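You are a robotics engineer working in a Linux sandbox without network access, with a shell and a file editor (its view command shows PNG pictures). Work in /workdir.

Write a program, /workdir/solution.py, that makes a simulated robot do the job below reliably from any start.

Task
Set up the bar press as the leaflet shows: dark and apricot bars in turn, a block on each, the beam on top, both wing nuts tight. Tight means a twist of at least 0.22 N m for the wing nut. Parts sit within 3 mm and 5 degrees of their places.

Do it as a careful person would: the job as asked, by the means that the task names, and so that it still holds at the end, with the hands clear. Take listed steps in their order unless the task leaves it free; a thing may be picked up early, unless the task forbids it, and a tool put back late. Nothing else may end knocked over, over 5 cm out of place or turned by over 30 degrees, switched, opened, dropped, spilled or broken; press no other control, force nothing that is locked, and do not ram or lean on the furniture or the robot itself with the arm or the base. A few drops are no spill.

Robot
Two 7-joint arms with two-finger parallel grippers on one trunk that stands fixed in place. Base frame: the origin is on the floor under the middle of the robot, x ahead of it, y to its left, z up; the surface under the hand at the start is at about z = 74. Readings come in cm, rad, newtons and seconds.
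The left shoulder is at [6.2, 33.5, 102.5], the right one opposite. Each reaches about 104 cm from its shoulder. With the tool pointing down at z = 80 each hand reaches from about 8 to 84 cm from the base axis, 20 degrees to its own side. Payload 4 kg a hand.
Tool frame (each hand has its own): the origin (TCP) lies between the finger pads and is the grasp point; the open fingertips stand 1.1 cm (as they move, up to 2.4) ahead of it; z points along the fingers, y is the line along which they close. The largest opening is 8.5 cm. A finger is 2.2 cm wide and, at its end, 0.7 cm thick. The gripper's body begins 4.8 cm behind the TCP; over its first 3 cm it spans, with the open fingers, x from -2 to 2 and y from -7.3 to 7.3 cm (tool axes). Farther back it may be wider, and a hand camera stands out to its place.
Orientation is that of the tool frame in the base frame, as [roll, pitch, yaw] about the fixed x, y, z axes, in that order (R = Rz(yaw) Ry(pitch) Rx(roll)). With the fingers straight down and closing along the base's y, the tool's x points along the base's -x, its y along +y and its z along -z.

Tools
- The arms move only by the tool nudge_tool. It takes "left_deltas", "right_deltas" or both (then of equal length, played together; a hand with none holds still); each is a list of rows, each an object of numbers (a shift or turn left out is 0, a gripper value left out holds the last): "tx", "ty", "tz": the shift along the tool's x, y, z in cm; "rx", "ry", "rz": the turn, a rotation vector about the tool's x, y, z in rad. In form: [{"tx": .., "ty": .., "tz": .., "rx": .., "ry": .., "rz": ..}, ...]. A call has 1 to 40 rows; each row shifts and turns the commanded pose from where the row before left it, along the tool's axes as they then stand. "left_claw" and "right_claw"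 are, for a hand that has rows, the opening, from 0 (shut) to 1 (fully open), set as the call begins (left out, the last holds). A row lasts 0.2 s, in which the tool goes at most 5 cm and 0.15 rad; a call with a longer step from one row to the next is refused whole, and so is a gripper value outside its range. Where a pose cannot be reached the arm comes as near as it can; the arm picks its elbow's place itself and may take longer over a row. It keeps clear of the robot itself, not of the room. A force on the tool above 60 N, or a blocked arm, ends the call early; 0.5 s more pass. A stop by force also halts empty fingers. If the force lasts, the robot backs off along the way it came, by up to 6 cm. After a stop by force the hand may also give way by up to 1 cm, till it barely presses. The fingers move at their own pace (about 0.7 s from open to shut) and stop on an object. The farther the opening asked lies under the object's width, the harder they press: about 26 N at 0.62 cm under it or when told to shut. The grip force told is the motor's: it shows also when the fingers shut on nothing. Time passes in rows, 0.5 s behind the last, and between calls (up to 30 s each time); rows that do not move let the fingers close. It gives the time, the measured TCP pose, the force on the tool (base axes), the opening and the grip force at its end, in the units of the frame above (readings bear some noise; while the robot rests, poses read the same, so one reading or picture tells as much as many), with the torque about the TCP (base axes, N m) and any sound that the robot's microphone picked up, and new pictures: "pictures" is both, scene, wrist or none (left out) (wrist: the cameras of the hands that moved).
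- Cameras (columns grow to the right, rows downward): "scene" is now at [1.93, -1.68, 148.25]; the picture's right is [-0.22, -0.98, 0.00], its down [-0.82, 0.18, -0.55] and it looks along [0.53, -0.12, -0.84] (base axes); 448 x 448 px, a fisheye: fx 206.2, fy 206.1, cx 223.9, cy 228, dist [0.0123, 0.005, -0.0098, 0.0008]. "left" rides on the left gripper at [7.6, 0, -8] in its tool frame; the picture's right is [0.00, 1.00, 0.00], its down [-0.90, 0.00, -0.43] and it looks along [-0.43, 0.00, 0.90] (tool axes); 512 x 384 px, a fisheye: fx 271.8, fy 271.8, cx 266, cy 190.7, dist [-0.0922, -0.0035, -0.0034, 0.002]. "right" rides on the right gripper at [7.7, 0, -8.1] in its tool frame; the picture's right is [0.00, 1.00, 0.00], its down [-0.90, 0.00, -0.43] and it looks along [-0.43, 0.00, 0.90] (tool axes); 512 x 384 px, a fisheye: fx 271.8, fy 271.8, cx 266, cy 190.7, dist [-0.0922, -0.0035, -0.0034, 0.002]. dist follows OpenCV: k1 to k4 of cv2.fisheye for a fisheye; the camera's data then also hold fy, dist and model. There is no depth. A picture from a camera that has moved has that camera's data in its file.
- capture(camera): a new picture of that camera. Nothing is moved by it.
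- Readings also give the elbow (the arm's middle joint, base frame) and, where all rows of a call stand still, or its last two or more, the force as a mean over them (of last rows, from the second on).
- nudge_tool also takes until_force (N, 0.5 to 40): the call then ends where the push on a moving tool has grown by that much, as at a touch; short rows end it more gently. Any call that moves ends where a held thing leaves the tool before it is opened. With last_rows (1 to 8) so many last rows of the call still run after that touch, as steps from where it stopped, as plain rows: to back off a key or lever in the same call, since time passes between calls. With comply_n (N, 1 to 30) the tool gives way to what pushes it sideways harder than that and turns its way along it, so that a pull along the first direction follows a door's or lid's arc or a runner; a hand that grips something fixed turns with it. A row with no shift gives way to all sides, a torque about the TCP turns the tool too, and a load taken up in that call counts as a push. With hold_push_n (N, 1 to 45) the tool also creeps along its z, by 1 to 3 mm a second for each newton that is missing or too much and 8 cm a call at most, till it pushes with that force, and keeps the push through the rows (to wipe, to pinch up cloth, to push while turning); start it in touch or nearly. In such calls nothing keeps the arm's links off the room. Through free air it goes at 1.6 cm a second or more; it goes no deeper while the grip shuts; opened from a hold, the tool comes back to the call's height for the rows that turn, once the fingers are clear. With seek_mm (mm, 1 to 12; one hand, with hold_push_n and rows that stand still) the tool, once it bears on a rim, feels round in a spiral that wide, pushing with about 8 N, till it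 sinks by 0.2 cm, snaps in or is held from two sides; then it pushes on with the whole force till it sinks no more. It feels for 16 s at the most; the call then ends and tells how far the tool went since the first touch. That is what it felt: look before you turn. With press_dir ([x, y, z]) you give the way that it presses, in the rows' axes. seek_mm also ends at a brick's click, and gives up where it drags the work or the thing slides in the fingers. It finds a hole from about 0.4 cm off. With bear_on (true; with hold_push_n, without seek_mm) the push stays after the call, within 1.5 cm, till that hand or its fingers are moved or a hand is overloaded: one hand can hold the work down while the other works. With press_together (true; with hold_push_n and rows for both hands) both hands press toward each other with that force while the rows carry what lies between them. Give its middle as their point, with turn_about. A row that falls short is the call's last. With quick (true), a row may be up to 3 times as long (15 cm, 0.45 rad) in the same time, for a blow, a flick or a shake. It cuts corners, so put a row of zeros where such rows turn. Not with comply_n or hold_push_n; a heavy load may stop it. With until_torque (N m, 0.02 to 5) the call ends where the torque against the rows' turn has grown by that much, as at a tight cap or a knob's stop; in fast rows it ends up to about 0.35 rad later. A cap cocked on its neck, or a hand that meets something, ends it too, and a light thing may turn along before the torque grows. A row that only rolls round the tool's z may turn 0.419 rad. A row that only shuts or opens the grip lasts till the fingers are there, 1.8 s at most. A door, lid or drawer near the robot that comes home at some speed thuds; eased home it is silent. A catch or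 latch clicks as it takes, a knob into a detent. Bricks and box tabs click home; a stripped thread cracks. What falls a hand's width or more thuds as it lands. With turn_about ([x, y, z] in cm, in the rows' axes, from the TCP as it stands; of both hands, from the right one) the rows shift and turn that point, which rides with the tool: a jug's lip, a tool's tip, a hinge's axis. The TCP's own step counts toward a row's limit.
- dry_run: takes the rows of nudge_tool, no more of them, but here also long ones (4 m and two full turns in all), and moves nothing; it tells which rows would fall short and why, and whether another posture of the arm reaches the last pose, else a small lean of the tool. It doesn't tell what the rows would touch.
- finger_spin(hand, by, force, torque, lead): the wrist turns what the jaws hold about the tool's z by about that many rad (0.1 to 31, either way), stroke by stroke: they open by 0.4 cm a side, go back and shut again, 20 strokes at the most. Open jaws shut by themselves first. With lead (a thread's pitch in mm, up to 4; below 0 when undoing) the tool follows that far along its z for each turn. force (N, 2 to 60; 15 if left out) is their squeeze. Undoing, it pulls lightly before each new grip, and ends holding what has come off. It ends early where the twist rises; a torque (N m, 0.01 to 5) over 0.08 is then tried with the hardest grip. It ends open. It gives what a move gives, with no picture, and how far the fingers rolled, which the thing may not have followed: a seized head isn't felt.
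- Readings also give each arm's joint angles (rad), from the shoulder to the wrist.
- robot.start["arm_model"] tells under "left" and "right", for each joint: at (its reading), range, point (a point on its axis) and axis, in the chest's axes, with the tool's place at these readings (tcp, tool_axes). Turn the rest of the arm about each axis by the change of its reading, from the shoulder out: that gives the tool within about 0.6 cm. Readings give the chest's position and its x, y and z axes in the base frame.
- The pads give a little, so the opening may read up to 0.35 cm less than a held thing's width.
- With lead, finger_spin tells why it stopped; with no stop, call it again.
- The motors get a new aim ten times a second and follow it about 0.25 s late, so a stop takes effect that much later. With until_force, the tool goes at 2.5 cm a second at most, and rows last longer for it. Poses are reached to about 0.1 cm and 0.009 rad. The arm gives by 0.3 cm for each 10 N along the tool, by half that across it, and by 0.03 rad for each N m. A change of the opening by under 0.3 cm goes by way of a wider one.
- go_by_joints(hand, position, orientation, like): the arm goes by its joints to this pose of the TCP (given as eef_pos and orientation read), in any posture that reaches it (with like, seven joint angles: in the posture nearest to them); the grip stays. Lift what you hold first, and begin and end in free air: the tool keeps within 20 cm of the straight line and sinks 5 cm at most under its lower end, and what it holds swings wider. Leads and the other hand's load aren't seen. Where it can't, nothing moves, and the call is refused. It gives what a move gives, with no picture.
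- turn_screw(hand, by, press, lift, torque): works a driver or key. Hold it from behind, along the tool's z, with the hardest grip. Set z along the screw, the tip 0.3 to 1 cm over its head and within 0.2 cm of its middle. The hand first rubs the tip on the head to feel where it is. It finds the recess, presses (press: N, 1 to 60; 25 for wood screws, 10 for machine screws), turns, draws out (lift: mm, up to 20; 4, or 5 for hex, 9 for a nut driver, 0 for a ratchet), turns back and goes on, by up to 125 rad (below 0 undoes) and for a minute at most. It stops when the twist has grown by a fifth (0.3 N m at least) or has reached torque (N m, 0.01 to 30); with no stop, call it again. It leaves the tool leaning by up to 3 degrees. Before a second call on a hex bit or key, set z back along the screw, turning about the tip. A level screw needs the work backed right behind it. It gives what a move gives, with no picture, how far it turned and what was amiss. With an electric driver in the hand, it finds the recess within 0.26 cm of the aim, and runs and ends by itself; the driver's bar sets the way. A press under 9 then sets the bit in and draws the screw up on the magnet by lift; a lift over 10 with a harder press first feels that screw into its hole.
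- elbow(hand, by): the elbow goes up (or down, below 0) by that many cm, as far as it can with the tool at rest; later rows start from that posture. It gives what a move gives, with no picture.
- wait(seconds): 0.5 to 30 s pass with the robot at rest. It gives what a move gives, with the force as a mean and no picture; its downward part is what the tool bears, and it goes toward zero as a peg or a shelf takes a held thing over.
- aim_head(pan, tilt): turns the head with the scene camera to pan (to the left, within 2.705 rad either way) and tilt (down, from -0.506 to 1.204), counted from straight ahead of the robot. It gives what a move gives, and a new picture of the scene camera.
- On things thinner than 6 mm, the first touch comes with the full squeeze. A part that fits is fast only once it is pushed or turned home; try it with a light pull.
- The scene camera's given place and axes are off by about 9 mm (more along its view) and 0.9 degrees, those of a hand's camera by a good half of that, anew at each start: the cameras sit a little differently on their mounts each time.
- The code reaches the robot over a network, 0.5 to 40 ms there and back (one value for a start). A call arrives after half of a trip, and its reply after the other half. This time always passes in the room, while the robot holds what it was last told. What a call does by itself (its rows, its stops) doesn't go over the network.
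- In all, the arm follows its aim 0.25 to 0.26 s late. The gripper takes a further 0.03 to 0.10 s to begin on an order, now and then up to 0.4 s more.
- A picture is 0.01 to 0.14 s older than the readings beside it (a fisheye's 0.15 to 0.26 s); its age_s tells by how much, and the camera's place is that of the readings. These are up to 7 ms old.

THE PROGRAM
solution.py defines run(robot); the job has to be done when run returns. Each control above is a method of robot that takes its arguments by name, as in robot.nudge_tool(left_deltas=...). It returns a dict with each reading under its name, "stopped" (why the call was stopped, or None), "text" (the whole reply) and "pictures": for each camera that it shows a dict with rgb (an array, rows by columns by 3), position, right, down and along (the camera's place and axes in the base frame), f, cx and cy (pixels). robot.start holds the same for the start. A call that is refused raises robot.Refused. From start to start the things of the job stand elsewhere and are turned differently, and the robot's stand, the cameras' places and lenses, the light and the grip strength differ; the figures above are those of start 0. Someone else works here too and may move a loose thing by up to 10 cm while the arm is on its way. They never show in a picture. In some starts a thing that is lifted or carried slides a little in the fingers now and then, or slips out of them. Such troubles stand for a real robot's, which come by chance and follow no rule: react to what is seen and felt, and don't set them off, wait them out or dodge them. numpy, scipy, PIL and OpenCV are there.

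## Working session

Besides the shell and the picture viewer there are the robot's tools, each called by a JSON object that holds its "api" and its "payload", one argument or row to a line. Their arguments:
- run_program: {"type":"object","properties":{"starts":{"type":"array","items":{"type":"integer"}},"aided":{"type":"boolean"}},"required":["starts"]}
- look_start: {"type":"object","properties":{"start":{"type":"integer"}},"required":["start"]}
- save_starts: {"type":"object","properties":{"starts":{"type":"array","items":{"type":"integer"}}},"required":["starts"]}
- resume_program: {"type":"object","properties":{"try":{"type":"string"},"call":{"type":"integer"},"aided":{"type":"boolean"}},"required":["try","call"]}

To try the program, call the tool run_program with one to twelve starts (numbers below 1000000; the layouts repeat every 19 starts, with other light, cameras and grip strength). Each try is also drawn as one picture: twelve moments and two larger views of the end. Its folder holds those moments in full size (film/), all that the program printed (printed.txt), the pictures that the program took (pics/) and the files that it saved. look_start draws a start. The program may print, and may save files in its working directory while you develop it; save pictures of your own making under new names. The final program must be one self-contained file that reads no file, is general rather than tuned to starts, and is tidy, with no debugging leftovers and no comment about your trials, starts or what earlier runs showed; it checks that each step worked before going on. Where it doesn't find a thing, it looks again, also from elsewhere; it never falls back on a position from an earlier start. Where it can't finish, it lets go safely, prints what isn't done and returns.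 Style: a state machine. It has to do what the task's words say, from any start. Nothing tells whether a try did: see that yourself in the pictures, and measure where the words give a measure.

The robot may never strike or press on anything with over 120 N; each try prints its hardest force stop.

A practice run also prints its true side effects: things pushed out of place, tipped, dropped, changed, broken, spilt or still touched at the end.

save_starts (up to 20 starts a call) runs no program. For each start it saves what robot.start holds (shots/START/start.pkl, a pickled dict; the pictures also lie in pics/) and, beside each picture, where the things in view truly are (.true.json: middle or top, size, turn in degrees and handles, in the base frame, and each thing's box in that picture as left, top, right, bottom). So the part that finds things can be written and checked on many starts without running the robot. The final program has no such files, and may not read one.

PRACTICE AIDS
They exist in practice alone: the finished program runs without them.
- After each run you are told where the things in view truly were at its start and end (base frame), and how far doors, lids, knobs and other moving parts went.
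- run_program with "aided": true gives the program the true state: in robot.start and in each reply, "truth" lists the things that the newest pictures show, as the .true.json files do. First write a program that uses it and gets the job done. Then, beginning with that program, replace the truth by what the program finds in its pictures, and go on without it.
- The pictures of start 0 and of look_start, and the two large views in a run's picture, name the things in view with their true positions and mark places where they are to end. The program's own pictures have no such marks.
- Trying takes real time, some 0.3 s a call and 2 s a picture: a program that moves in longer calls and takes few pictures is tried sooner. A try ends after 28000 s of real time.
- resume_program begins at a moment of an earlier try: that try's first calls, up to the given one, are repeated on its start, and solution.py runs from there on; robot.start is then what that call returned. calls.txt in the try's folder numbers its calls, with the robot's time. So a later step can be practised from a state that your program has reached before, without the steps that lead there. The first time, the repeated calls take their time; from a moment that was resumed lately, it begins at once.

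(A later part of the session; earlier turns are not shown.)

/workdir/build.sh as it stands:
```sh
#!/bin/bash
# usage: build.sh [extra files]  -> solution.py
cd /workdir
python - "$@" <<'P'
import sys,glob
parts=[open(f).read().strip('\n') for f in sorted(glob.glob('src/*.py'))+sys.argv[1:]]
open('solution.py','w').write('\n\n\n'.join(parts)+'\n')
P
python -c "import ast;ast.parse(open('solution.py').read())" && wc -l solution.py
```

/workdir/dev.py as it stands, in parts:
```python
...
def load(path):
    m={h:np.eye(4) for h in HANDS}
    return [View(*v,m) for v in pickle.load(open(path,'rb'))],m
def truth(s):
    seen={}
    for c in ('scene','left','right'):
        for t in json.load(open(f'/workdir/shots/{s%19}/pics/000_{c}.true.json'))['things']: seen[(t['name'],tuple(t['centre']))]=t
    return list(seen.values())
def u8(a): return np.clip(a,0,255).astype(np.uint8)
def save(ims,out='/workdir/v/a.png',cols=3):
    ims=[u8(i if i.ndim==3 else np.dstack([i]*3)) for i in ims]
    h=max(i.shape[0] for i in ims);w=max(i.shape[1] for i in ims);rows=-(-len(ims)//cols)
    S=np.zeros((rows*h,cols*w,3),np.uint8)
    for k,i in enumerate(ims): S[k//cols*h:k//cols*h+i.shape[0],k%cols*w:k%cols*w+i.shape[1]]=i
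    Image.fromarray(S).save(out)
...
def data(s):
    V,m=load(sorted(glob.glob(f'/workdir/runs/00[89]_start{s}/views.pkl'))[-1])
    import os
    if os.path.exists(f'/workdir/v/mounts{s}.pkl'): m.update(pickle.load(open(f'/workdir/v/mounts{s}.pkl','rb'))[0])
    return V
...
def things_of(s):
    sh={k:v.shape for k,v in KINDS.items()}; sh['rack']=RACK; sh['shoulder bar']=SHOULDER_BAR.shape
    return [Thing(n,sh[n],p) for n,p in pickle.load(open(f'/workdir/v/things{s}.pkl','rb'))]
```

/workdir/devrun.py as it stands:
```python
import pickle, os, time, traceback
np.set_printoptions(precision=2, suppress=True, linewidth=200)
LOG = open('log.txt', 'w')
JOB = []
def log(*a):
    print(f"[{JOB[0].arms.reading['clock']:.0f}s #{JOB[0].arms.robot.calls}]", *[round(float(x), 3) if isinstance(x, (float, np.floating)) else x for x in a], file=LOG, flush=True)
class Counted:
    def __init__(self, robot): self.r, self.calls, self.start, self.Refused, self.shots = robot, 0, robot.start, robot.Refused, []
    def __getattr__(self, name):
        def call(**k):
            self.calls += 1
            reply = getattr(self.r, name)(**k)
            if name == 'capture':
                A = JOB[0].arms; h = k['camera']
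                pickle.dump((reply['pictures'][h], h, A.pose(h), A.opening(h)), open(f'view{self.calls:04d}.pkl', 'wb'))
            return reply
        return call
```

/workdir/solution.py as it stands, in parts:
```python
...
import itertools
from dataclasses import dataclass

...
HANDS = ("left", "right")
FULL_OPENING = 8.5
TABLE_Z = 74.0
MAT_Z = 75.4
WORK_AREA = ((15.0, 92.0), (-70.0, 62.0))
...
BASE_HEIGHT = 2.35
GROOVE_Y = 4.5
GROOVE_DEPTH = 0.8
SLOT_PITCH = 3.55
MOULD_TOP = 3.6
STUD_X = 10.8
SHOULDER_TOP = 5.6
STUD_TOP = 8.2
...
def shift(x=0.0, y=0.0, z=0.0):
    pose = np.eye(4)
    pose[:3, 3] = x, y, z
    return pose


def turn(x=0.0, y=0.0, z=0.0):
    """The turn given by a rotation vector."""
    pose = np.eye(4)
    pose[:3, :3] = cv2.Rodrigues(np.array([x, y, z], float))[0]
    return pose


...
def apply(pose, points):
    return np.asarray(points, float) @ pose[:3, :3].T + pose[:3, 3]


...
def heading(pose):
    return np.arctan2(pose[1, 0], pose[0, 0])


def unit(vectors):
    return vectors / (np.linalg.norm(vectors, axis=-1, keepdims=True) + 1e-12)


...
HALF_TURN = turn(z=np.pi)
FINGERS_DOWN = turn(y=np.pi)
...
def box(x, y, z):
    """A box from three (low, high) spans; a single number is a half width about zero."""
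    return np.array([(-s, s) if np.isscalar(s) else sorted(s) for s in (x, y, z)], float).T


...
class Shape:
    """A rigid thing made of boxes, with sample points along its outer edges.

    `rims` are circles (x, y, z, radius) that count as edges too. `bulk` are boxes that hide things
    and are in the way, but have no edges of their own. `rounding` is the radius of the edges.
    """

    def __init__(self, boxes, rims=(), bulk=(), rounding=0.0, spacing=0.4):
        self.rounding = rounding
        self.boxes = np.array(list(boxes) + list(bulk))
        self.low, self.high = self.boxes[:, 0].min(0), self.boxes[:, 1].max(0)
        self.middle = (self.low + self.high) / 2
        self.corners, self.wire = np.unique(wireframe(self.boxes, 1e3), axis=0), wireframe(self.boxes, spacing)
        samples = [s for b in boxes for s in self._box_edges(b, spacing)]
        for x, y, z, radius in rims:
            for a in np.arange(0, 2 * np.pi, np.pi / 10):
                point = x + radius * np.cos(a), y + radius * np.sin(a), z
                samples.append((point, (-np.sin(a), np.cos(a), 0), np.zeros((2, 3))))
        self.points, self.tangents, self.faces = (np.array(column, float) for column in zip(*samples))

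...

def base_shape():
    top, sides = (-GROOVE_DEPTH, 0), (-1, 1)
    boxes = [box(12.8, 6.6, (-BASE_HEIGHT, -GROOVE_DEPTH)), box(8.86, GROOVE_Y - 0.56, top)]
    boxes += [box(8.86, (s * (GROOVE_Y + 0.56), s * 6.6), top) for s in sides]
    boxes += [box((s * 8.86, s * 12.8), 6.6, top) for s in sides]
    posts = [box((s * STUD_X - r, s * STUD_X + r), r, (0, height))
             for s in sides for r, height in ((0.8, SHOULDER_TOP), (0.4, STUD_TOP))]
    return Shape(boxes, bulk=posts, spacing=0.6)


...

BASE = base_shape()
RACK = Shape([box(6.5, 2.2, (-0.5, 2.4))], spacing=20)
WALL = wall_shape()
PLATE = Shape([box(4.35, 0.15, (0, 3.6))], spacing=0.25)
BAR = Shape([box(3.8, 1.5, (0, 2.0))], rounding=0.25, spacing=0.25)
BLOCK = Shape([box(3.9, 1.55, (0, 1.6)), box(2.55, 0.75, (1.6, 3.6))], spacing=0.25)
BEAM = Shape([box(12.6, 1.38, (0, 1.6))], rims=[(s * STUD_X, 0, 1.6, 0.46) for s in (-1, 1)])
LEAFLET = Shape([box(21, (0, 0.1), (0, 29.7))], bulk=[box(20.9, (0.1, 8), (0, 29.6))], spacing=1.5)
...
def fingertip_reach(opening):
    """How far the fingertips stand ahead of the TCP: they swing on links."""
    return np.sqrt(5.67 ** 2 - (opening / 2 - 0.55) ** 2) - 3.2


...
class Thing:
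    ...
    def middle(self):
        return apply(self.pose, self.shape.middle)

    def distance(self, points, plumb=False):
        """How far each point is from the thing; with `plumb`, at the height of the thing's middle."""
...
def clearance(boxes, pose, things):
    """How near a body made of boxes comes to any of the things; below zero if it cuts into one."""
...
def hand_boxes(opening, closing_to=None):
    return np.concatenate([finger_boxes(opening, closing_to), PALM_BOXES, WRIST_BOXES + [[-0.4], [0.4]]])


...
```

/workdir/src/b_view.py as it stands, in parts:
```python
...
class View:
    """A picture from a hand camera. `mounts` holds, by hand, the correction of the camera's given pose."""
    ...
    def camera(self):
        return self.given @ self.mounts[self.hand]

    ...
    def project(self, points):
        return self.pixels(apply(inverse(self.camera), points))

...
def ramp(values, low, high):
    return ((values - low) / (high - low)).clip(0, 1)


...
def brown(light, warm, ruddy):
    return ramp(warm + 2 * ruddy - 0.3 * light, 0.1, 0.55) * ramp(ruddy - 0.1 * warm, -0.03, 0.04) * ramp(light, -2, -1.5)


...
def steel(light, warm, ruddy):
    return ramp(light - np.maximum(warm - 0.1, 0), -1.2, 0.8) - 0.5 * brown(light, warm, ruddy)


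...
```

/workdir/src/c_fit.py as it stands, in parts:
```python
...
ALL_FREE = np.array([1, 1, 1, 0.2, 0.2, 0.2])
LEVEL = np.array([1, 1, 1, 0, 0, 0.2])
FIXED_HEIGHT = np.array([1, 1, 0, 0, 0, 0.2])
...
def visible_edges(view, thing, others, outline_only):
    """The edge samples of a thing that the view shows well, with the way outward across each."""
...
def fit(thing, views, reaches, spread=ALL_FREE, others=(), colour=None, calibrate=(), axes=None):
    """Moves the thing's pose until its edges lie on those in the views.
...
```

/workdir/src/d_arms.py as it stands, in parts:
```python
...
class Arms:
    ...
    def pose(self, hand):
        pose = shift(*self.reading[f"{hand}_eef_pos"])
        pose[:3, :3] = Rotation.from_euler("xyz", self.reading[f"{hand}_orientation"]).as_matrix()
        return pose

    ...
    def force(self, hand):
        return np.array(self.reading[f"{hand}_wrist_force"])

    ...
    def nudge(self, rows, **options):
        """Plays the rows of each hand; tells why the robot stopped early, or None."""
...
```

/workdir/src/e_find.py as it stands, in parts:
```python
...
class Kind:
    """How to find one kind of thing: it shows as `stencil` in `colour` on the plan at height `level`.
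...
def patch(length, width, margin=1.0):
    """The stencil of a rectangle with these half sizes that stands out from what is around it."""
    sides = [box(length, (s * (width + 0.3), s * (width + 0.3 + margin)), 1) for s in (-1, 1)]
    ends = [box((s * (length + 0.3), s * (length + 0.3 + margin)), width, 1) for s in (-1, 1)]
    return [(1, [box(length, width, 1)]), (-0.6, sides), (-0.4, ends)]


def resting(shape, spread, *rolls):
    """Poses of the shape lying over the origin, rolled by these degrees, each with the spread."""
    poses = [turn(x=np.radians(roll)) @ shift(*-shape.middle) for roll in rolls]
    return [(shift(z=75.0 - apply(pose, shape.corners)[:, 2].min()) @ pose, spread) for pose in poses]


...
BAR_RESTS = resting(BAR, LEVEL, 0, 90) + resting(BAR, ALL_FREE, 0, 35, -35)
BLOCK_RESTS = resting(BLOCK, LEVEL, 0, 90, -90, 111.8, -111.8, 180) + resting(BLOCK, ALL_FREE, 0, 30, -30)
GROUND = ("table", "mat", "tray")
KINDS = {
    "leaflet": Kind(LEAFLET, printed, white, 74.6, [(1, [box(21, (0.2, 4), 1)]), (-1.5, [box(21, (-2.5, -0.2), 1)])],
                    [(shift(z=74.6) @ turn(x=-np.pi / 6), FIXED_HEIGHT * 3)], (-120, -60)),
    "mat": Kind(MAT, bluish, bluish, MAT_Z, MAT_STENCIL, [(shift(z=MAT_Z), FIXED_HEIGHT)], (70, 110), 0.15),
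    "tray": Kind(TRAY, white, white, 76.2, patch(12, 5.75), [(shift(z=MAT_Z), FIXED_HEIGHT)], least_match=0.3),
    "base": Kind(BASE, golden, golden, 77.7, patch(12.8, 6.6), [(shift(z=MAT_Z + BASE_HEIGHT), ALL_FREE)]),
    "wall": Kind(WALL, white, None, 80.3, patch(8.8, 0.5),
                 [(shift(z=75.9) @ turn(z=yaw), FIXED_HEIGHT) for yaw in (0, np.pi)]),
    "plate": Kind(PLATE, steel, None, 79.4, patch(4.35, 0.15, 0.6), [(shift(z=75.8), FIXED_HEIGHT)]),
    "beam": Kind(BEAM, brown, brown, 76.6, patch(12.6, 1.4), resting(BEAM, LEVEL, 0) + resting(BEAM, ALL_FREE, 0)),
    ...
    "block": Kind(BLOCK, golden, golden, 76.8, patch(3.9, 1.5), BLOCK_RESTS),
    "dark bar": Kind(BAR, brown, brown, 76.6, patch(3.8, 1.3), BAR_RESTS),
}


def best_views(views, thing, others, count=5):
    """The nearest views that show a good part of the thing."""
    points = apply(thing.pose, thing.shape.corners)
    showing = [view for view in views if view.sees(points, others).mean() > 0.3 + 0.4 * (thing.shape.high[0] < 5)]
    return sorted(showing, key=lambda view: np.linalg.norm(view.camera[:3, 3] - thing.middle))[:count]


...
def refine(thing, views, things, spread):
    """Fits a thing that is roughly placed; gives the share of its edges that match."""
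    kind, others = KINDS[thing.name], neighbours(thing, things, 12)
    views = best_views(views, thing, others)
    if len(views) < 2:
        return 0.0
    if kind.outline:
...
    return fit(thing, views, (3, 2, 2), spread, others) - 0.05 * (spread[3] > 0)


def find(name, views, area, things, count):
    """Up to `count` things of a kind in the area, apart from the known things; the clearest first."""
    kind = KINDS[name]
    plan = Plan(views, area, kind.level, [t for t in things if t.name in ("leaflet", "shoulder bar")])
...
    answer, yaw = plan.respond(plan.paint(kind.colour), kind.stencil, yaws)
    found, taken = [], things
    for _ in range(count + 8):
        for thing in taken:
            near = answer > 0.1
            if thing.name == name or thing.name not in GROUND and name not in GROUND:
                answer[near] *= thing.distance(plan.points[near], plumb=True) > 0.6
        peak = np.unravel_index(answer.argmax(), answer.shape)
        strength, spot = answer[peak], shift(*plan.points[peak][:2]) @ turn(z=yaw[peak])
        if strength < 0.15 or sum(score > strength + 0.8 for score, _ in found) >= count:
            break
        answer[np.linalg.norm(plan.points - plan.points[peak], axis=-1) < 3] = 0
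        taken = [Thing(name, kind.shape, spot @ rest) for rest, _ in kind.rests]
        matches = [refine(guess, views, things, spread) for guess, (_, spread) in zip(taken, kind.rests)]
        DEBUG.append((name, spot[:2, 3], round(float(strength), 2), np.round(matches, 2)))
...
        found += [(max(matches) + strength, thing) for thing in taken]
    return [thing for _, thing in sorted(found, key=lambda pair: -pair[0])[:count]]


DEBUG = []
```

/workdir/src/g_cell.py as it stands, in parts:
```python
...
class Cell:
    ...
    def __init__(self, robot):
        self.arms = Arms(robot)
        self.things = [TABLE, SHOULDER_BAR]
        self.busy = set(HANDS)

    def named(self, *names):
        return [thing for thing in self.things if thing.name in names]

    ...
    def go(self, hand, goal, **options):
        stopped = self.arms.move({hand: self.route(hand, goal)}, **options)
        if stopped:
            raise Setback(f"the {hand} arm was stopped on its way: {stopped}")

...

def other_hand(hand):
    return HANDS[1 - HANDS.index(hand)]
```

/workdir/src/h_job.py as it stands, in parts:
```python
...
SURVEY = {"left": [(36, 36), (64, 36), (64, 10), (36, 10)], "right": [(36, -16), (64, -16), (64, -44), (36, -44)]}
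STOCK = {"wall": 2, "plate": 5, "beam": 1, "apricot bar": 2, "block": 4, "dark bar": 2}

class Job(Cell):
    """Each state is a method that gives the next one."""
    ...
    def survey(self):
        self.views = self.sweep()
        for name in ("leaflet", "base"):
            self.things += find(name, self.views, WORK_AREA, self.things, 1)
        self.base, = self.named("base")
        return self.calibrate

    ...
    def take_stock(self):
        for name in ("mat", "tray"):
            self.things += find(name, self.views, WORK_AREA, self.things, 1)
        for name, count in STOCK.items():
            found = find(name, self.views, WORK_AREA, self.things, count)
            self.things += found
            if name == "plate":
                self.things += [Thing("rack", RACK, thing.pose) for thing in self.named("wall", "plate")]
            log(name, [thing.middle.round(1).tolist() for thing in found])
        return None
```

{"api": "run_program", "payload": {
  "starts": [10],
  "aided": true
}}

```text
start 10: the program ran to its end; ended at 188 s after 74 calls; force stops 0; side effects: none; picture: runs/011_start10/film.png
truly, at the start (base frame, cm): press base middle [46.8, 5.5, 80.7], turned -89.0 degrees; side wall middle [50.9, 30.6, 78.1], turned -89.0 degrees; side wall middle [55.7, 30.7, 78.1], turned -89.0 degrees; cross plate middle [30.6, 27.7, 77.6], turned -89.0 degrees; cross plate middle [34.0, 27.7, 77.6], turned -89.0 degrees; cross plate middle [37.3, 27.8, 77.6], turned -89.0 degrees; cross plate middle [40.7, 27.9, 77.6], turned -89.0 degrees; cross plate middle [44.1, 28.0, 77.6], turned -89.0 degrees; dark bar middle [64.1, -16.1, 75.5], turned -151.0 degrees; press block middle [37.7, -12.6, 77.2], turned 93.0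 degrees; apricot bar middle [54.0, -24.6, 76.8], turned -89.0 degrees; press block middle [42.6, -21.8, 77.2], turned -125.0 degrees; dark bar middle [61.3, 10.8, 76.1], turned -83.0 degrees; press block middle [29.6, -26.9, 77.2], turned 84.0 degrees; apricot bar middle [51.8, -39.1, 75.8], turned 33.0 degrees; press block middle [41.7, -31.1, 77.2], turned -89.0 degrees
truly, at the end (base frame, cm): press base middle [46.8, 5.5, 80.7], turned -89.0 degrees; side wall middle [50.9, 30.6, 78.1], turned -89.0 degrees; side wall middle [55.7, 30.7, 78.1], turned -89.0 degrees; cross plate middle [30.6, 27.7, 77.6], turned -89.0 degrees; cross plate middle [34.0, 27.7, 77.6], turned -89.0 degrees; cross plate middle [37.3, 27.8, 77.6], turned -89.0 degrees; cross plate middle [40.7, 27.9, 77.6], turned -89.0 degrees; cross plate middle [44.1, 28.0, 77.6], turned -89.0 degrees; dark bar middle [64.1, -16.1, 75.5], turned -151.0 degrees; press block middle [37.7, -12.6, 77.2], turned 93.0 degrees; apricot bar middle [54.0, -24.6, 76.8], turned -89.0 degrees; press block middle [42.6, -21.8, 77.2], turned -125.0 degrees; dark bar middle [61.3, 10.8, 76.1], turned -83.0 degrees; press block middle [29.6, -26.9, 77.2], turned 84.0 degrees; apricot bar middle [51.8, -39.1, 75.8], turned 33.0 degrees; press block middle [41.7, -31.1, 77.2], turned -89.0 degrees
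```

```bash
cd /workdir && cat >> dev.py <<'E'
def run_views(d):
    m=pickle.load(open(f'{d}/mounts.pkl','rb')) if glob.glob(f'{d}/mounts.pkl') else {h:np.eye(4) for h in HANDS}
    return {int(f[-8:-4]):View(*pickle.load(open(f,'rb')),m) for f in sorted(glob.glob(f'{d}/view*.pkl'))}
def facing(v,c,half=3.2,res=55,normal=None,up=(0,0,1)):
    """picture rectified on a plane through c; red ticks every cm"""
    n=unit(v.camera[:3,3]-c) if normal is None else unit(np.array(normal,float)); r=unit(np.cross(up,n)); u=np.cross(n,r)
    t=np.arange(-half,half,1/res); G=c+t[None,:,None]*r-t[:,None,None]*u
    px=v.project(G).astype(np.float32); im=u8(cv2.remap(v.rgb,px[...,0],px[...,1],cv2.INTER_CUBIC)).copy()
    for k in np.arange(-int(half),int(half)+.1,.5):
        i=int(round((k+half)*res)); L=4+6*(k%1==0)+8*(k==0)
        if 0<=i<len(t): im[:L,i]=im[i,:L]=im[-L:,i]=im[i,-L:]=(255,0,0)
    return im
E
cat > t2.py <<'E'
exec(open('/workdir/dev.py').read())
V=list(run_views('runs/011_start10').values())[14:]
print(len(V))
save([facing(v,np.array((38.1,-38.6,74.8) if i<6 else (28.6,-20.4,76.6)),up=(0.01,0,1)) for i,v in enumerate(V)],cols=4)
E
python t2.py
```

```text
12
```

View /workdir/v/a.png

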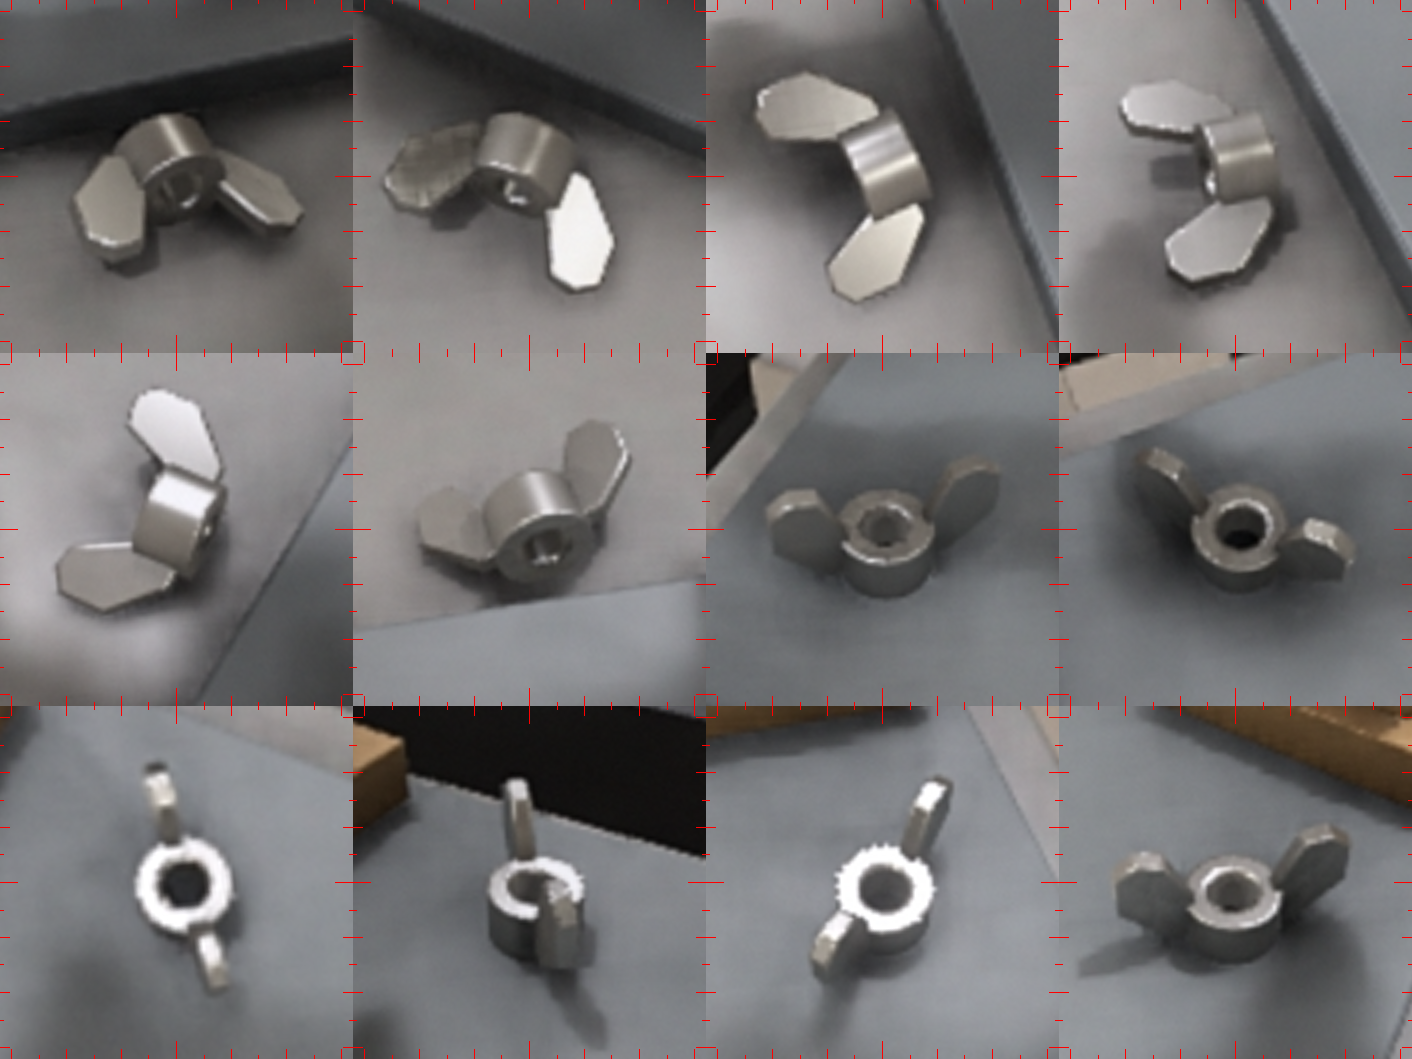

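```bash
cd /workdir && python - <<'E'
s=open('src/a_geometry.py').read()
s=s.replace("""    `rims` are circles (x, y, z, radius) that count as edges too.""","""    `lines` are lists of points, joined by further edges.""")
s=s.replace("def __init__(self, boxes, rims=(), bulk=(),","def __init__(self, boxes, lines=(), bulk=(),")
a=s.index("        for x, y, z, radius in rims:"); b=s.index("        self.points, self.tangents")
s=s[:a]+'''        for a, b in (pair for line in lines for pair in zip(np.array(line), np.array(line)[1:])):
            count = max(1, round(np.linalg.norm(b - a) / spacing))
            samples += [(a + (b - a) * (k + 0.5) / count, unit(b - a), np.zeros((2, 3))) for k in range(count)]
'''+s[b:]
s=s.replace("def base_shape():",'''def circle(x, z, radius):
    return [(x + radius * np.cos(a), radius * np.sin(a), z) for a in np.linspace(0, 2 * np.pi, 25)]


def base_shape():''')
s=s.replace("rims=[(s * STUD_X, 0, 1.6, 0.46) for s in (-1, 1)]","[circle(s * STUD_X, 1.6, 0.46) for s in (-1, 1)]")
s=s.replace("BASE = base_shape()",'''def nut_shape():
    """The wings stand out along x."""
    wing = [(0.95, 0.15), (2.0, 1.05), (2.12, 1.85), (1.85, 2.25), (1.4, 2.3), (1.05, 1.9), (0.85, 1.1)]
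    lines = [[(s * x, y, z) for x, z in wing] for s in (-1, 1) for y in (-0.18, 0.18)]
    lines += [circle(0, z, radius) for z in (0, 1.05) for radius in (0.44, 0.86)]
    bulk = [box(x, y, (0, 1.05)) for x, y in ((0.82, 0.3), (0.62, 0.62), (0.3, 0.82))]
    bulk += [box((s * 1.1, s * 2.0), 0.18, (1.05, 2.15)) for s in (-1, 1)]
    return Shape([], lines, bulk, spacing=0.15)


BASE = base_shape()
NUT = nut_shape()''')
open('src/a_geometry.py','w').write(s)
E
cat > t2.py <<'E'
exec(open('/workdir/dev.py').read())
V=list(run_views('runs/011_start10').values())[14:]
ims=[]
def draw(v,t,c):
    im=facing(v,c,up=(0.01,0,1)); P,_=visible_edges(v,t,[],False); P=apply(t.pose,P); eye=v.camera[:3,3]
    n=unit(eye-c); r=unit(np.cross((0.01,0,1),n)); u=np.cross(n,r); d=P-eye; Q=eye+d*((c-eye)@n/(d@n))[:,None]-c
    for x,y in zip((Q@r+3.2)*55,(3.2-Q@u)*55): cv2.circle(im,(int(round(x)),int(round(y))),1,(0,255,0),-1)
    return im
for vs,c,g,roll,sp,n in ((V[:6],(38.1,-38.6,74.8),74,108,ALL_FREE,24),(V[6:],(28.6,-20.4,76.6),75.4,0,LEVEL,12)):
    res=[];t0=time.time()
    for k in range(n):
        p=turn(z=k*np.pi/12)@turn(x=np.radians(roll))@shift(*-NUT.middle); p=shift(c[0],c[1],g-apply(p,NUT.points)[:,2].min())@p
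        t=Thing('nut',NUT,p); res.append((fit(t,vs,(9,6,4,3,2),sp),t))
    print(np.array([r[0] for r in res]),time.time()-t0); t=max(res,key=lambda r:r[0])[1]
    print(t.pose[:3,3],np.degrees(Rotation.from_matrix(t.pose[:3,:3]).as_euler('xyz')),apply(t.pose,NUT.points)[:,2].min())
    ims+=[draw(v,t,np.array(c)) for v in vs]
    pickle.dump(t.pose,open(f'v/nut{roll}.pkl','wb'))
save(ims,cols=4)
E
python t2.py
```

```text
[0.47 0.47 0.18 0.16 0.15 0.16 0.17 0.19 0.17 0.19 0.18 0.15 0.18 0.18 0.19 0.17 0.19 0.19 0.2  0.15 0.14 0.15 0.25 0.39] 5.085424900054932
[ 37.9  -37.97  75.04] [96.4  14.25  6.57] 74.08660984004125
[0.32 0.38 0.57 0.57 0.36 0.32 0.33 0.32 0.31 0.28 0.3  0.3 ] 2.518697738647461
[ 28.58 -20.27  75.43] [ 0.    0.   39.83] 75.42629885420149
```

View /workdir/v/a.png

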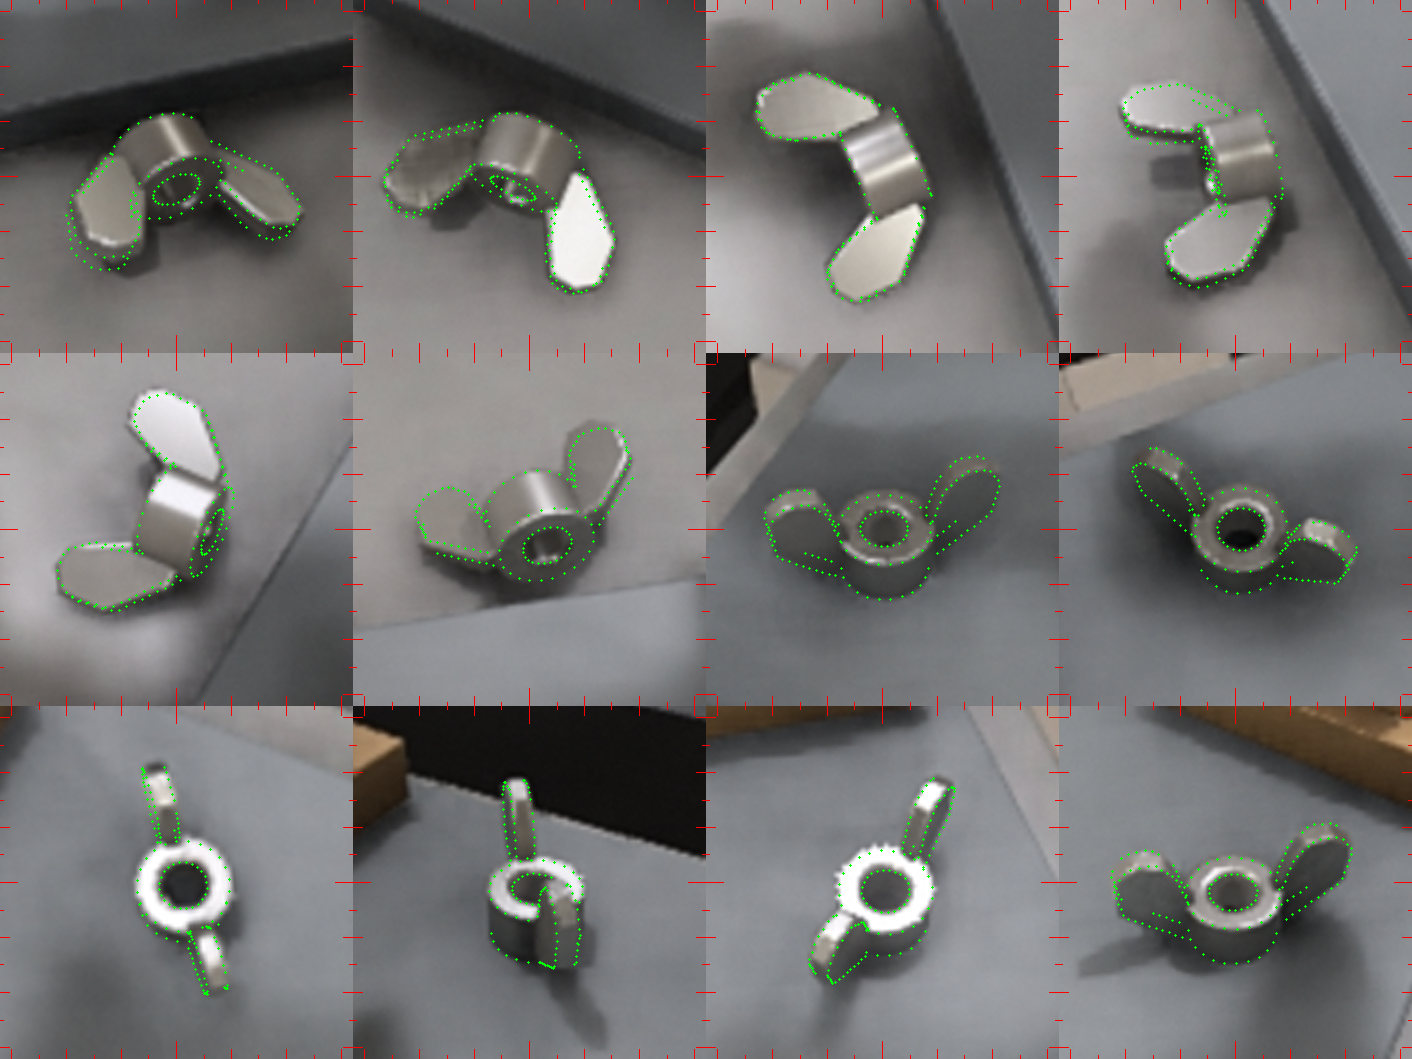

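```bash
cd /workdir
cat > src/f_grips.py <<'E'
# ---------------------------------------------------------------- grips and places

@dataclass
class Grip:
    """The tool's pose in a thing's frame, the width between the pads, and how awkward the grip is."""
    pose: np.ndarray
    width: float
    cost: float

    def boxes(self, gap_each_side):
        return hand_boxes(self.opening(gap_each_side), self.width)

    def opening(self, gap_each_side):
        return min(self.width + 2 * gap_each_side, FULL_OPENING)


def grips(point, across, width, depths, degrees, cost=0.0):
    """Grips that close along the axis `across` and come at the point from above or at an angle about that axis."""
    axes = {"x": turn(z=np.pi / 2), "y": np.eye(4), "z": turn(x=np.pi / 2)}[across]
    return [Grip(shift(*point) @ axes @ turn(z=flip) @ turn(y=np.radians(angle)) @ FINGERS_DOWN
                 @ shift(z=depth - fingertip_reach(width)), width, cost + 1.5 * (depths[0] - depth))
            for flip in (0, np.pi) for angle in degrees for depth in depths]


LEANS = (0, -7, 7, -15, 15, -25, 25, -35, 35)
ALL_ROUND = range(-180, 180, 15)
FITTING_GRIPS = {
    WALL: grips((0, 0, 3.5), "y", 1.0, [1.0], LEANS),
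    PLATE: [grip for x in (0, -2.3, 2.3) for grip in grips((x, 0, 2.8), "y", 0.3, [0.9], LEANS, 0.2 * abs(x))],
    BAR: [grip for x in (0, -1.6, 1.6) for grip in grips((x, 0, 1.6), "y", 3.0, [0.5, 0.25], LEANS, 0.3 * abs(x))],
    BLOCK: grips((0, 0, 2.9), "y", 1.5, [0.8, 0.4], LEANS),
    BEAM: grips((0, 0, 0.9), "y", 2.76, [0.6, 0.3], LEANS),
    NUT: grips((0, 0, 0.7), "y", 1.72, [0.45, 0.25], LEANS[:5]),
}
UPSIDE_DOWN = {shape: shift(z=shape.high[2]) @ turn(x=np.pi) for shape in (WALL, PLATE, BAR, BEAM)}


def same_poses(shape, pose):
    """All the poses in which the shape looks as it does in this one."""
    if shape is WALL:
        return [pose, pose @ UPSIDE_DOWN[WALL] @ HALF_TURN]
    poses = [pose, pose @ HALF_TURN]
    return poses + [p @ UPSIDE_DOWN[shape] for p in poses if shape in UPSIDE_DOWN]


@dataclass(eq=False)
class Place:
    """Where a part goes, in the base's frame. It meets the press `entry` above its seat, and is let go up to `drop` above."""
    name: str
    seat: np.ndarray
    entry: float
    drop: float = 0.0
    part: Thing = None


def places():
    """The parts' places in the leaflet's order. The base's x points to the robot's left."""
    across, cells = turn(z=np.pi / 2), SLOT_PITCH * np.array([1.5, 0.5, -0.5, -1.5])
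    return ([Place("wall", turn(z=yaw) @ shift(0, GROOVE_Y, -GROOVE_DEPTH), GROOVE_DEPTH) for yaw in (0, np.pi)]
            + [Place("plate", shift(k * SLOT_PITCH) @ across, MOULD_TOP) for k in (0, 1, -1, 2, -2)]
            + [Place(name, shift(x) @ across, MOULD_TOP, 3.0) for name, x in zip(["dark bar", "apricot bar"] * 2, cells)]
            + [Place("block", shift(x, 0, 2.0) @ across, MOULD_TOP - 2.0) for x in cells]
            + [Place("beam", shift(z=SHOULDER_TOP), STUD_TOP - SHOULDER_TOP)]
            + [Place("nut", shift(x, 0, STUD_TOP), 0.0) for x in (-STUD_X, STUD_X)])


@dataclass
class Transfer:
    """A way to carry a thing: the hand, its grip, and the pose in which the thing is let go."""
    thing: Thing
    hand: str
    grip: Grip
    goal: np.ndarray
    cost: float
E
cat >> src/g_cell.py <<'E'
E
python - <<'E'
s=open('/workdir/src/g_cell.py').read()
s=s.replace('''

def other_hand''','''
    def strain(self, hand, pose):
        """How awkward a pose is for the arm; infinite if it is out of reach."""
        spare = self.arms.kinematics[hand].spare(pose)
        return 2 * np.arccos(min(1, -pose[2, 2])) + 2 * max(0, 0.4 - spare) if spare > 0 else np.inf

    def plan(self, thing, goals, choices, drop=0.0):
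        """The easiest transfer of the thing to one of the goals in which the hand touches nothing else, or None."""
        options = []
        for hand, grip in itertools.product(HANDS, choices):
            tool = thing.pose @ grip.pose
            if tool[2, 2] < -0.4 and (cost := grip.cost + self.strain(hand, tool)) < np.inf:
                options += [Transfer(thing, hand, grip, goal, cost + self.strain(hand, shift(z=2) @ goal @ grip.pose))
                            for goal in goals if (goal @ grip.pose)[2, 2] < -0.4]
        others, crowded = [other for other in self.things if other is not thing], []
        for option in sorted(options, key=lambda option: option.cost):
            grip = option.grip
            if option.cost == np.inf or any(grip is known for known in crowded):
                continue
            if clearance(grip.boxes(0.45), thing.pose @ grip.pose, self.things) < 0.12:
                crowded.append(grip)
                continue
            for height in np.arange(drop * 0.8, drop + 0.01, 0.1):
                goal = shift(z=height) @ option.goal
                if clearance(grip.boxes(0.25), goal @ grip.pose, others) > 0.15:
                    return replace(option, goal=goal)
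        return None

    def lower(self, hand, travel, force, step=0.4):
        """Moves the hand by a vector, `step` cm a row, till it meets that force. Tells whether it did."""
        count = max(1, int(np.ceil(np.linalg.norm(travel) / step)))
        row = self.arms.row(shift(*travel @ self.arms.pose(hand)[:3, :3] / count))
        return self.arms.nudge({hand: [row] * count}, until_force=force) is not None


def other_hand''')
open('/workdir/src/g_cell.py','w').write(s)
s=open('/workdir/src/a_geometry.py').read()
s=s.replace("from dataclasses import dataclass","from dataclasses import dataclass, replace")
open('/workdir/src/a_geometry.py','w').write(s)

s=open('/workdir/src/e_find.py').read()
s=s.replace('''    "dark bar": Kind(BAR, brown, brown, 76.6, patch(3.8, 1.3), BAR_RESTS),
''','''    "dark bar": Kind(BAR, brown, brown, 76.6, patch(3.8, 1.3), BAR_RESTS),
    "nut": Kind(NUT, busy, None, 76.0, [(1, [box(0.8, 0.8, 1)])], NUT_RESTS, (0, 1), 0.3),
''')
s=s.replace("GROUND = (","""NUT_RESTS = [(turn(z=yaw) @ pose, spread) for yaw in np.arange(0, np.pi, np.pi / 8)
             for pose, spread in resting(NUT, LEVEL, 0) + resting(NUT, ALL_FREE, 90, -90)]
GROUND = (""")
s=s.replace("""    return [(shift(z=75.0 - apply(pose, shape.corners)[:, 2].min()) @ pose, spread) for pose in poses]""","""    return [(shift(z=-apply(pose, shape.corners)[:, 2].min()) @ pose, spread) for pose in poses]""")
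s=s.replace("[(shift(z=74.6) @ turn(x=-np.pi / 6), FIXED_HEIGHT * 3)]","[(shift(z=0.6) @ turn(x=-np.pi / 6), FIXED_HEIGHT * 3)]")
s=s.replace("MAT_STENCIL, [(shift(z=MAT_Z), FIXED_HEIGHT)]","MAT_STENCIL, [(shift(z=MAT_Z - TABLE_Z), FIXED_HEIGHT)]")
s=s.replace("[(shift(z=MAT_Z), FIXED_HEIGHT)], least","[(np.eye(4), FIXED_HEIGHT)], least")
s=s.replace("[(shift(z=MAT_Z + BASE_HEIGHT), ALL_FREE)]","[(shift(z=BASE_HEIGHT), ALL_FREE)]")
s=s.replace("shift(z=75.9) @ turn(z=yaw)","shift(z=0.5) @ turn(z=yaw)").replace("[(shift(z=75.8), FIXED_HEIGHT)]","[(shift(z=0.4), FIXED_HEIGHT)]")
s=s.replace("shift(*plan.points[peak][:2]) @ turn","shift(*on_ground(plan.points[peak], things)) @ turn")
s=s.replace('''def best_views''','''def on_ground(point, things):
    """The spot of the table, mat or tray under a point."""
    for name, level in (("tray", MAT_Z + 0.4), ("mat", MAT_Z)):
        if any(t.distance(np.array([[*point[:2], level - 0.1]]))[0] < 0 for t in things if t.name == name):
            return np.array([*point[:2], level])
    return np.array([*point[:2], TABLE_Z])


def best_views''')
s=s.replace("""        fit(thing, views, (14, 9, 6, 4), spread, others, kind.outline)
""","""        fit(thing, views, (14, 9, 6, 4), spread, others, kind.outline)
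    else:
        fit(thing, views, (7, 5) if thing.shape is NUT else (4,), spread, others)
""")
s=s.replace("Kind(PLATE, steel, None, 79.4, patch(4.35, 0.15, 0.6),","Kind(PLATE, steel, None, 79.4, patch(4.35, 0.15, 1.2),")
open('/workdir/src/e_find.py','w').write(s)
E
cat > t3.py <<'E'
exec(open('/workdir/dev.py').read())
import sys
NAME={'press base':'base','side wall':'wall','cross plate':'plate','press block':'block'}
def log(*a): pass
for s in sys.argv[1:]:
    if '_' in s: V=list(run_views('runs/'+s).values())[:14]; s=int(s.split('start')[1])%19
    else: s=int(s); V=data(s)
    class R: start=pickle.load(open(f'shots/{s}/start.pkl','rb'))
    t0=time.time(); DEBUG.clear(); job=Job(R); job.views=V; job.sweep=lambda *a:V; job.arms.mounts=V[0].mounts
    job.survey(); job.take_stock(); things=job.things
    pickle.dump([(t.name,t.pose) for t in things],open(f'v/things{s}.pkl','wb')); pickle.dump(DEBUG,open(f'v/dbg{s}.pkl','wb'))
    out=[]
    for t in truth(s):
        n=NAME.get(t['name'],t['name']); c=[x for x in things if x.name==n]
        if not c: out.append(('none',n)); continue
        x=min(c,key=lambda x:np.linalg.norm(x.middle-t['centre'])); e=np.linalg.norm(x.middle-t['centre']); tilt=np.degrees(np.arccos(x.pose[2,2]))
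        if 'bar' in n: tilt=min(tilt,180-tilt); t['tilt']=min(t['tilt'],180-t['tilt'])
        if e>.35 or abs(tilt-t['tilt'])>5: out.append((n,t['centre'],t['tilt'],(x.middle-t['centre']).round(2).tolist(),round(tilt)))
    print(s,round(time.time()-t0),len(things),'slots',[round(np.degrees(heading(t.pose))) for t in things if t.name=='wall'],[(t.name[0],*t.middle[:2].round().astype(int).tolist(),round(np.degrees(np.arccos(t.pose[2,2])))) for t in things if t.name in('mat','nut','beam')],out,flush=True)
E
sed -i "s/sh\['rack'\]=RACK;/sh['rack']=RACK; sh['table']=TABLE.shape;/" dev.py; sed -n 1,200p src/e_find.py | sed -n '/^def refine/,$p'
```

```text
def refine(thing, views, things, spread):
    """Fits a thing that is roughly placed; gives the share of its edges that match."""
    kind, others = KINDS[thing.name], neighbours(thing, things, 12)
    views = best_views(views, thing, others)
    if len(views) < 2:
        return 0.0
    if kind.outline:
        fit(thing, views, (14, 9, 6, 4), spread, others, kind.outline)
    else:
        fit(thing, views, (7, 5) if thing.shape is NUT else (4,), spread, others)
    return fit(thing, views, (3, 2, 2), spread, others) - 0.05 * (spread[3] > 0)


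def find(name, views, area, things, count):
    """Up to `count` things of a kind in the area, apart from the known things; the clearest first."""
    kind = KINDS[name]
    plan = Plan(views, area, kind.level, [t for t in things if t.name in ("leaflet", "shoulder bar")])
    yaws = np.radians(np.arange(*kind.yaws, max(1.5, 30 / kind.shape.high[0])))
    answer, yaw = plan.respond(plan.paint(kind.colour), kind.stencil, yaws)
    found, taken = [], things
    for _ in range(count + 8):
        for thing in taken:
            near = answer > 0.1
            if thing.name == name or thing.name not in GROUND and name not in GROUND:
                answer[near] *= thing.distance(plan.points[near], plumb=True) > 0.6
        peak = np.unravel_index(answer.argmax(), answer.shape)
        strength, spot = answer[peak], shift(*on_ground(plan.points[peak], things)) @ turn(z=yaw[peak])
        if strength < 0.15 or sum(score > strength + 0.8 for score, _ in found) >= count:
            break
        answer[np.linalg.norm(plan.points - plan.points[peak], axis=-1) < 3] = 0
        taken = [Thing(name, kind.shape, spot @ rest) for rest, _ in kind.rests]
        matches = [refine(guess, views, things, spread) for guess, (_, spread) in zip(taken, kind.rests)]
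        DEBUG.append((name, spot[:2, 3], round(float(strength), 2), np.round(matches, 2)))
        taken = [taken[np.argmax(matches)]] if max(matches) > kind.least_match else []
        found += [(max(matches) + strength, thing) for thing in taken]
    return [thing for _, thing in sorted(found, key=lambda pair: -pair[0])[:count]]


DEBUG = []
```

```bash
cd /workdir && python - <<'E'
s=open('src/b_view.py').read()
s=s.replace("return ramp(light - np.maximum(warm - 0.1, 0), -1.2, 0.8) - 0.5 * brown(light, warm, ruddy)","return ramp(light - np.maximum(warm - 0.1, 0), -0.5, 0.8) - brown(light, warm, ruddy)")
open('src/b_view.py','w').write(s)
s=open('src/e_find.py').read()
s=s.replace("thing.distance(plan.points[near], plumb=True) > 0.6","thing.distance(plan.points[near], plumb=True) > 1.2")
s=s.replace("NUT_RESTS, (0, 1), 0.3)","NUT_RESTS, (0, 1), 0.2)")
s=s.replace("sum(score > strength + 0.8 for score, _ in found)","sum(score > 2 * strength + kind.least_match + 0.2 for score, _ in found)").replace("max(matches) + strength","max(matches) + 2 * strength")
open('src/e_find.py','w').write(s)
s=open('src/h_job.py').read()
s=s.replace('"dark bar": 2}','"dark bar": 2, "nut": 2}')
s=s.replace('''        for name, count in STOCK.items():
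            found = find(name, self.views, WORK_AREA,''','''        self.area = np.round(self.named("mat")[0].pose[:2, 3])[:, None] + ((-20, 42), (-64, 48))
        for name, count in STOCK.items():
            found = find(name, self.views, self.area,''')
open('src/h_job.py','w').write(s)
E
export OMP_NUM_THREADS=1 OPENBLAS_NUM_THREADS=1; (python t3.py 0 2 3 4 5 6 7 8 9 > v/o1 2>&1 & python t3.py 10 11 12 13 14 15 16 17 18 011_start10 > v/o2 2>&1; wait); cat v/o1 v/o2 | tr -d "'"
```

```text
Still running in the background as job /tmp/bash_jobs.1000/f3aa18b941cb (pid 2732).
```

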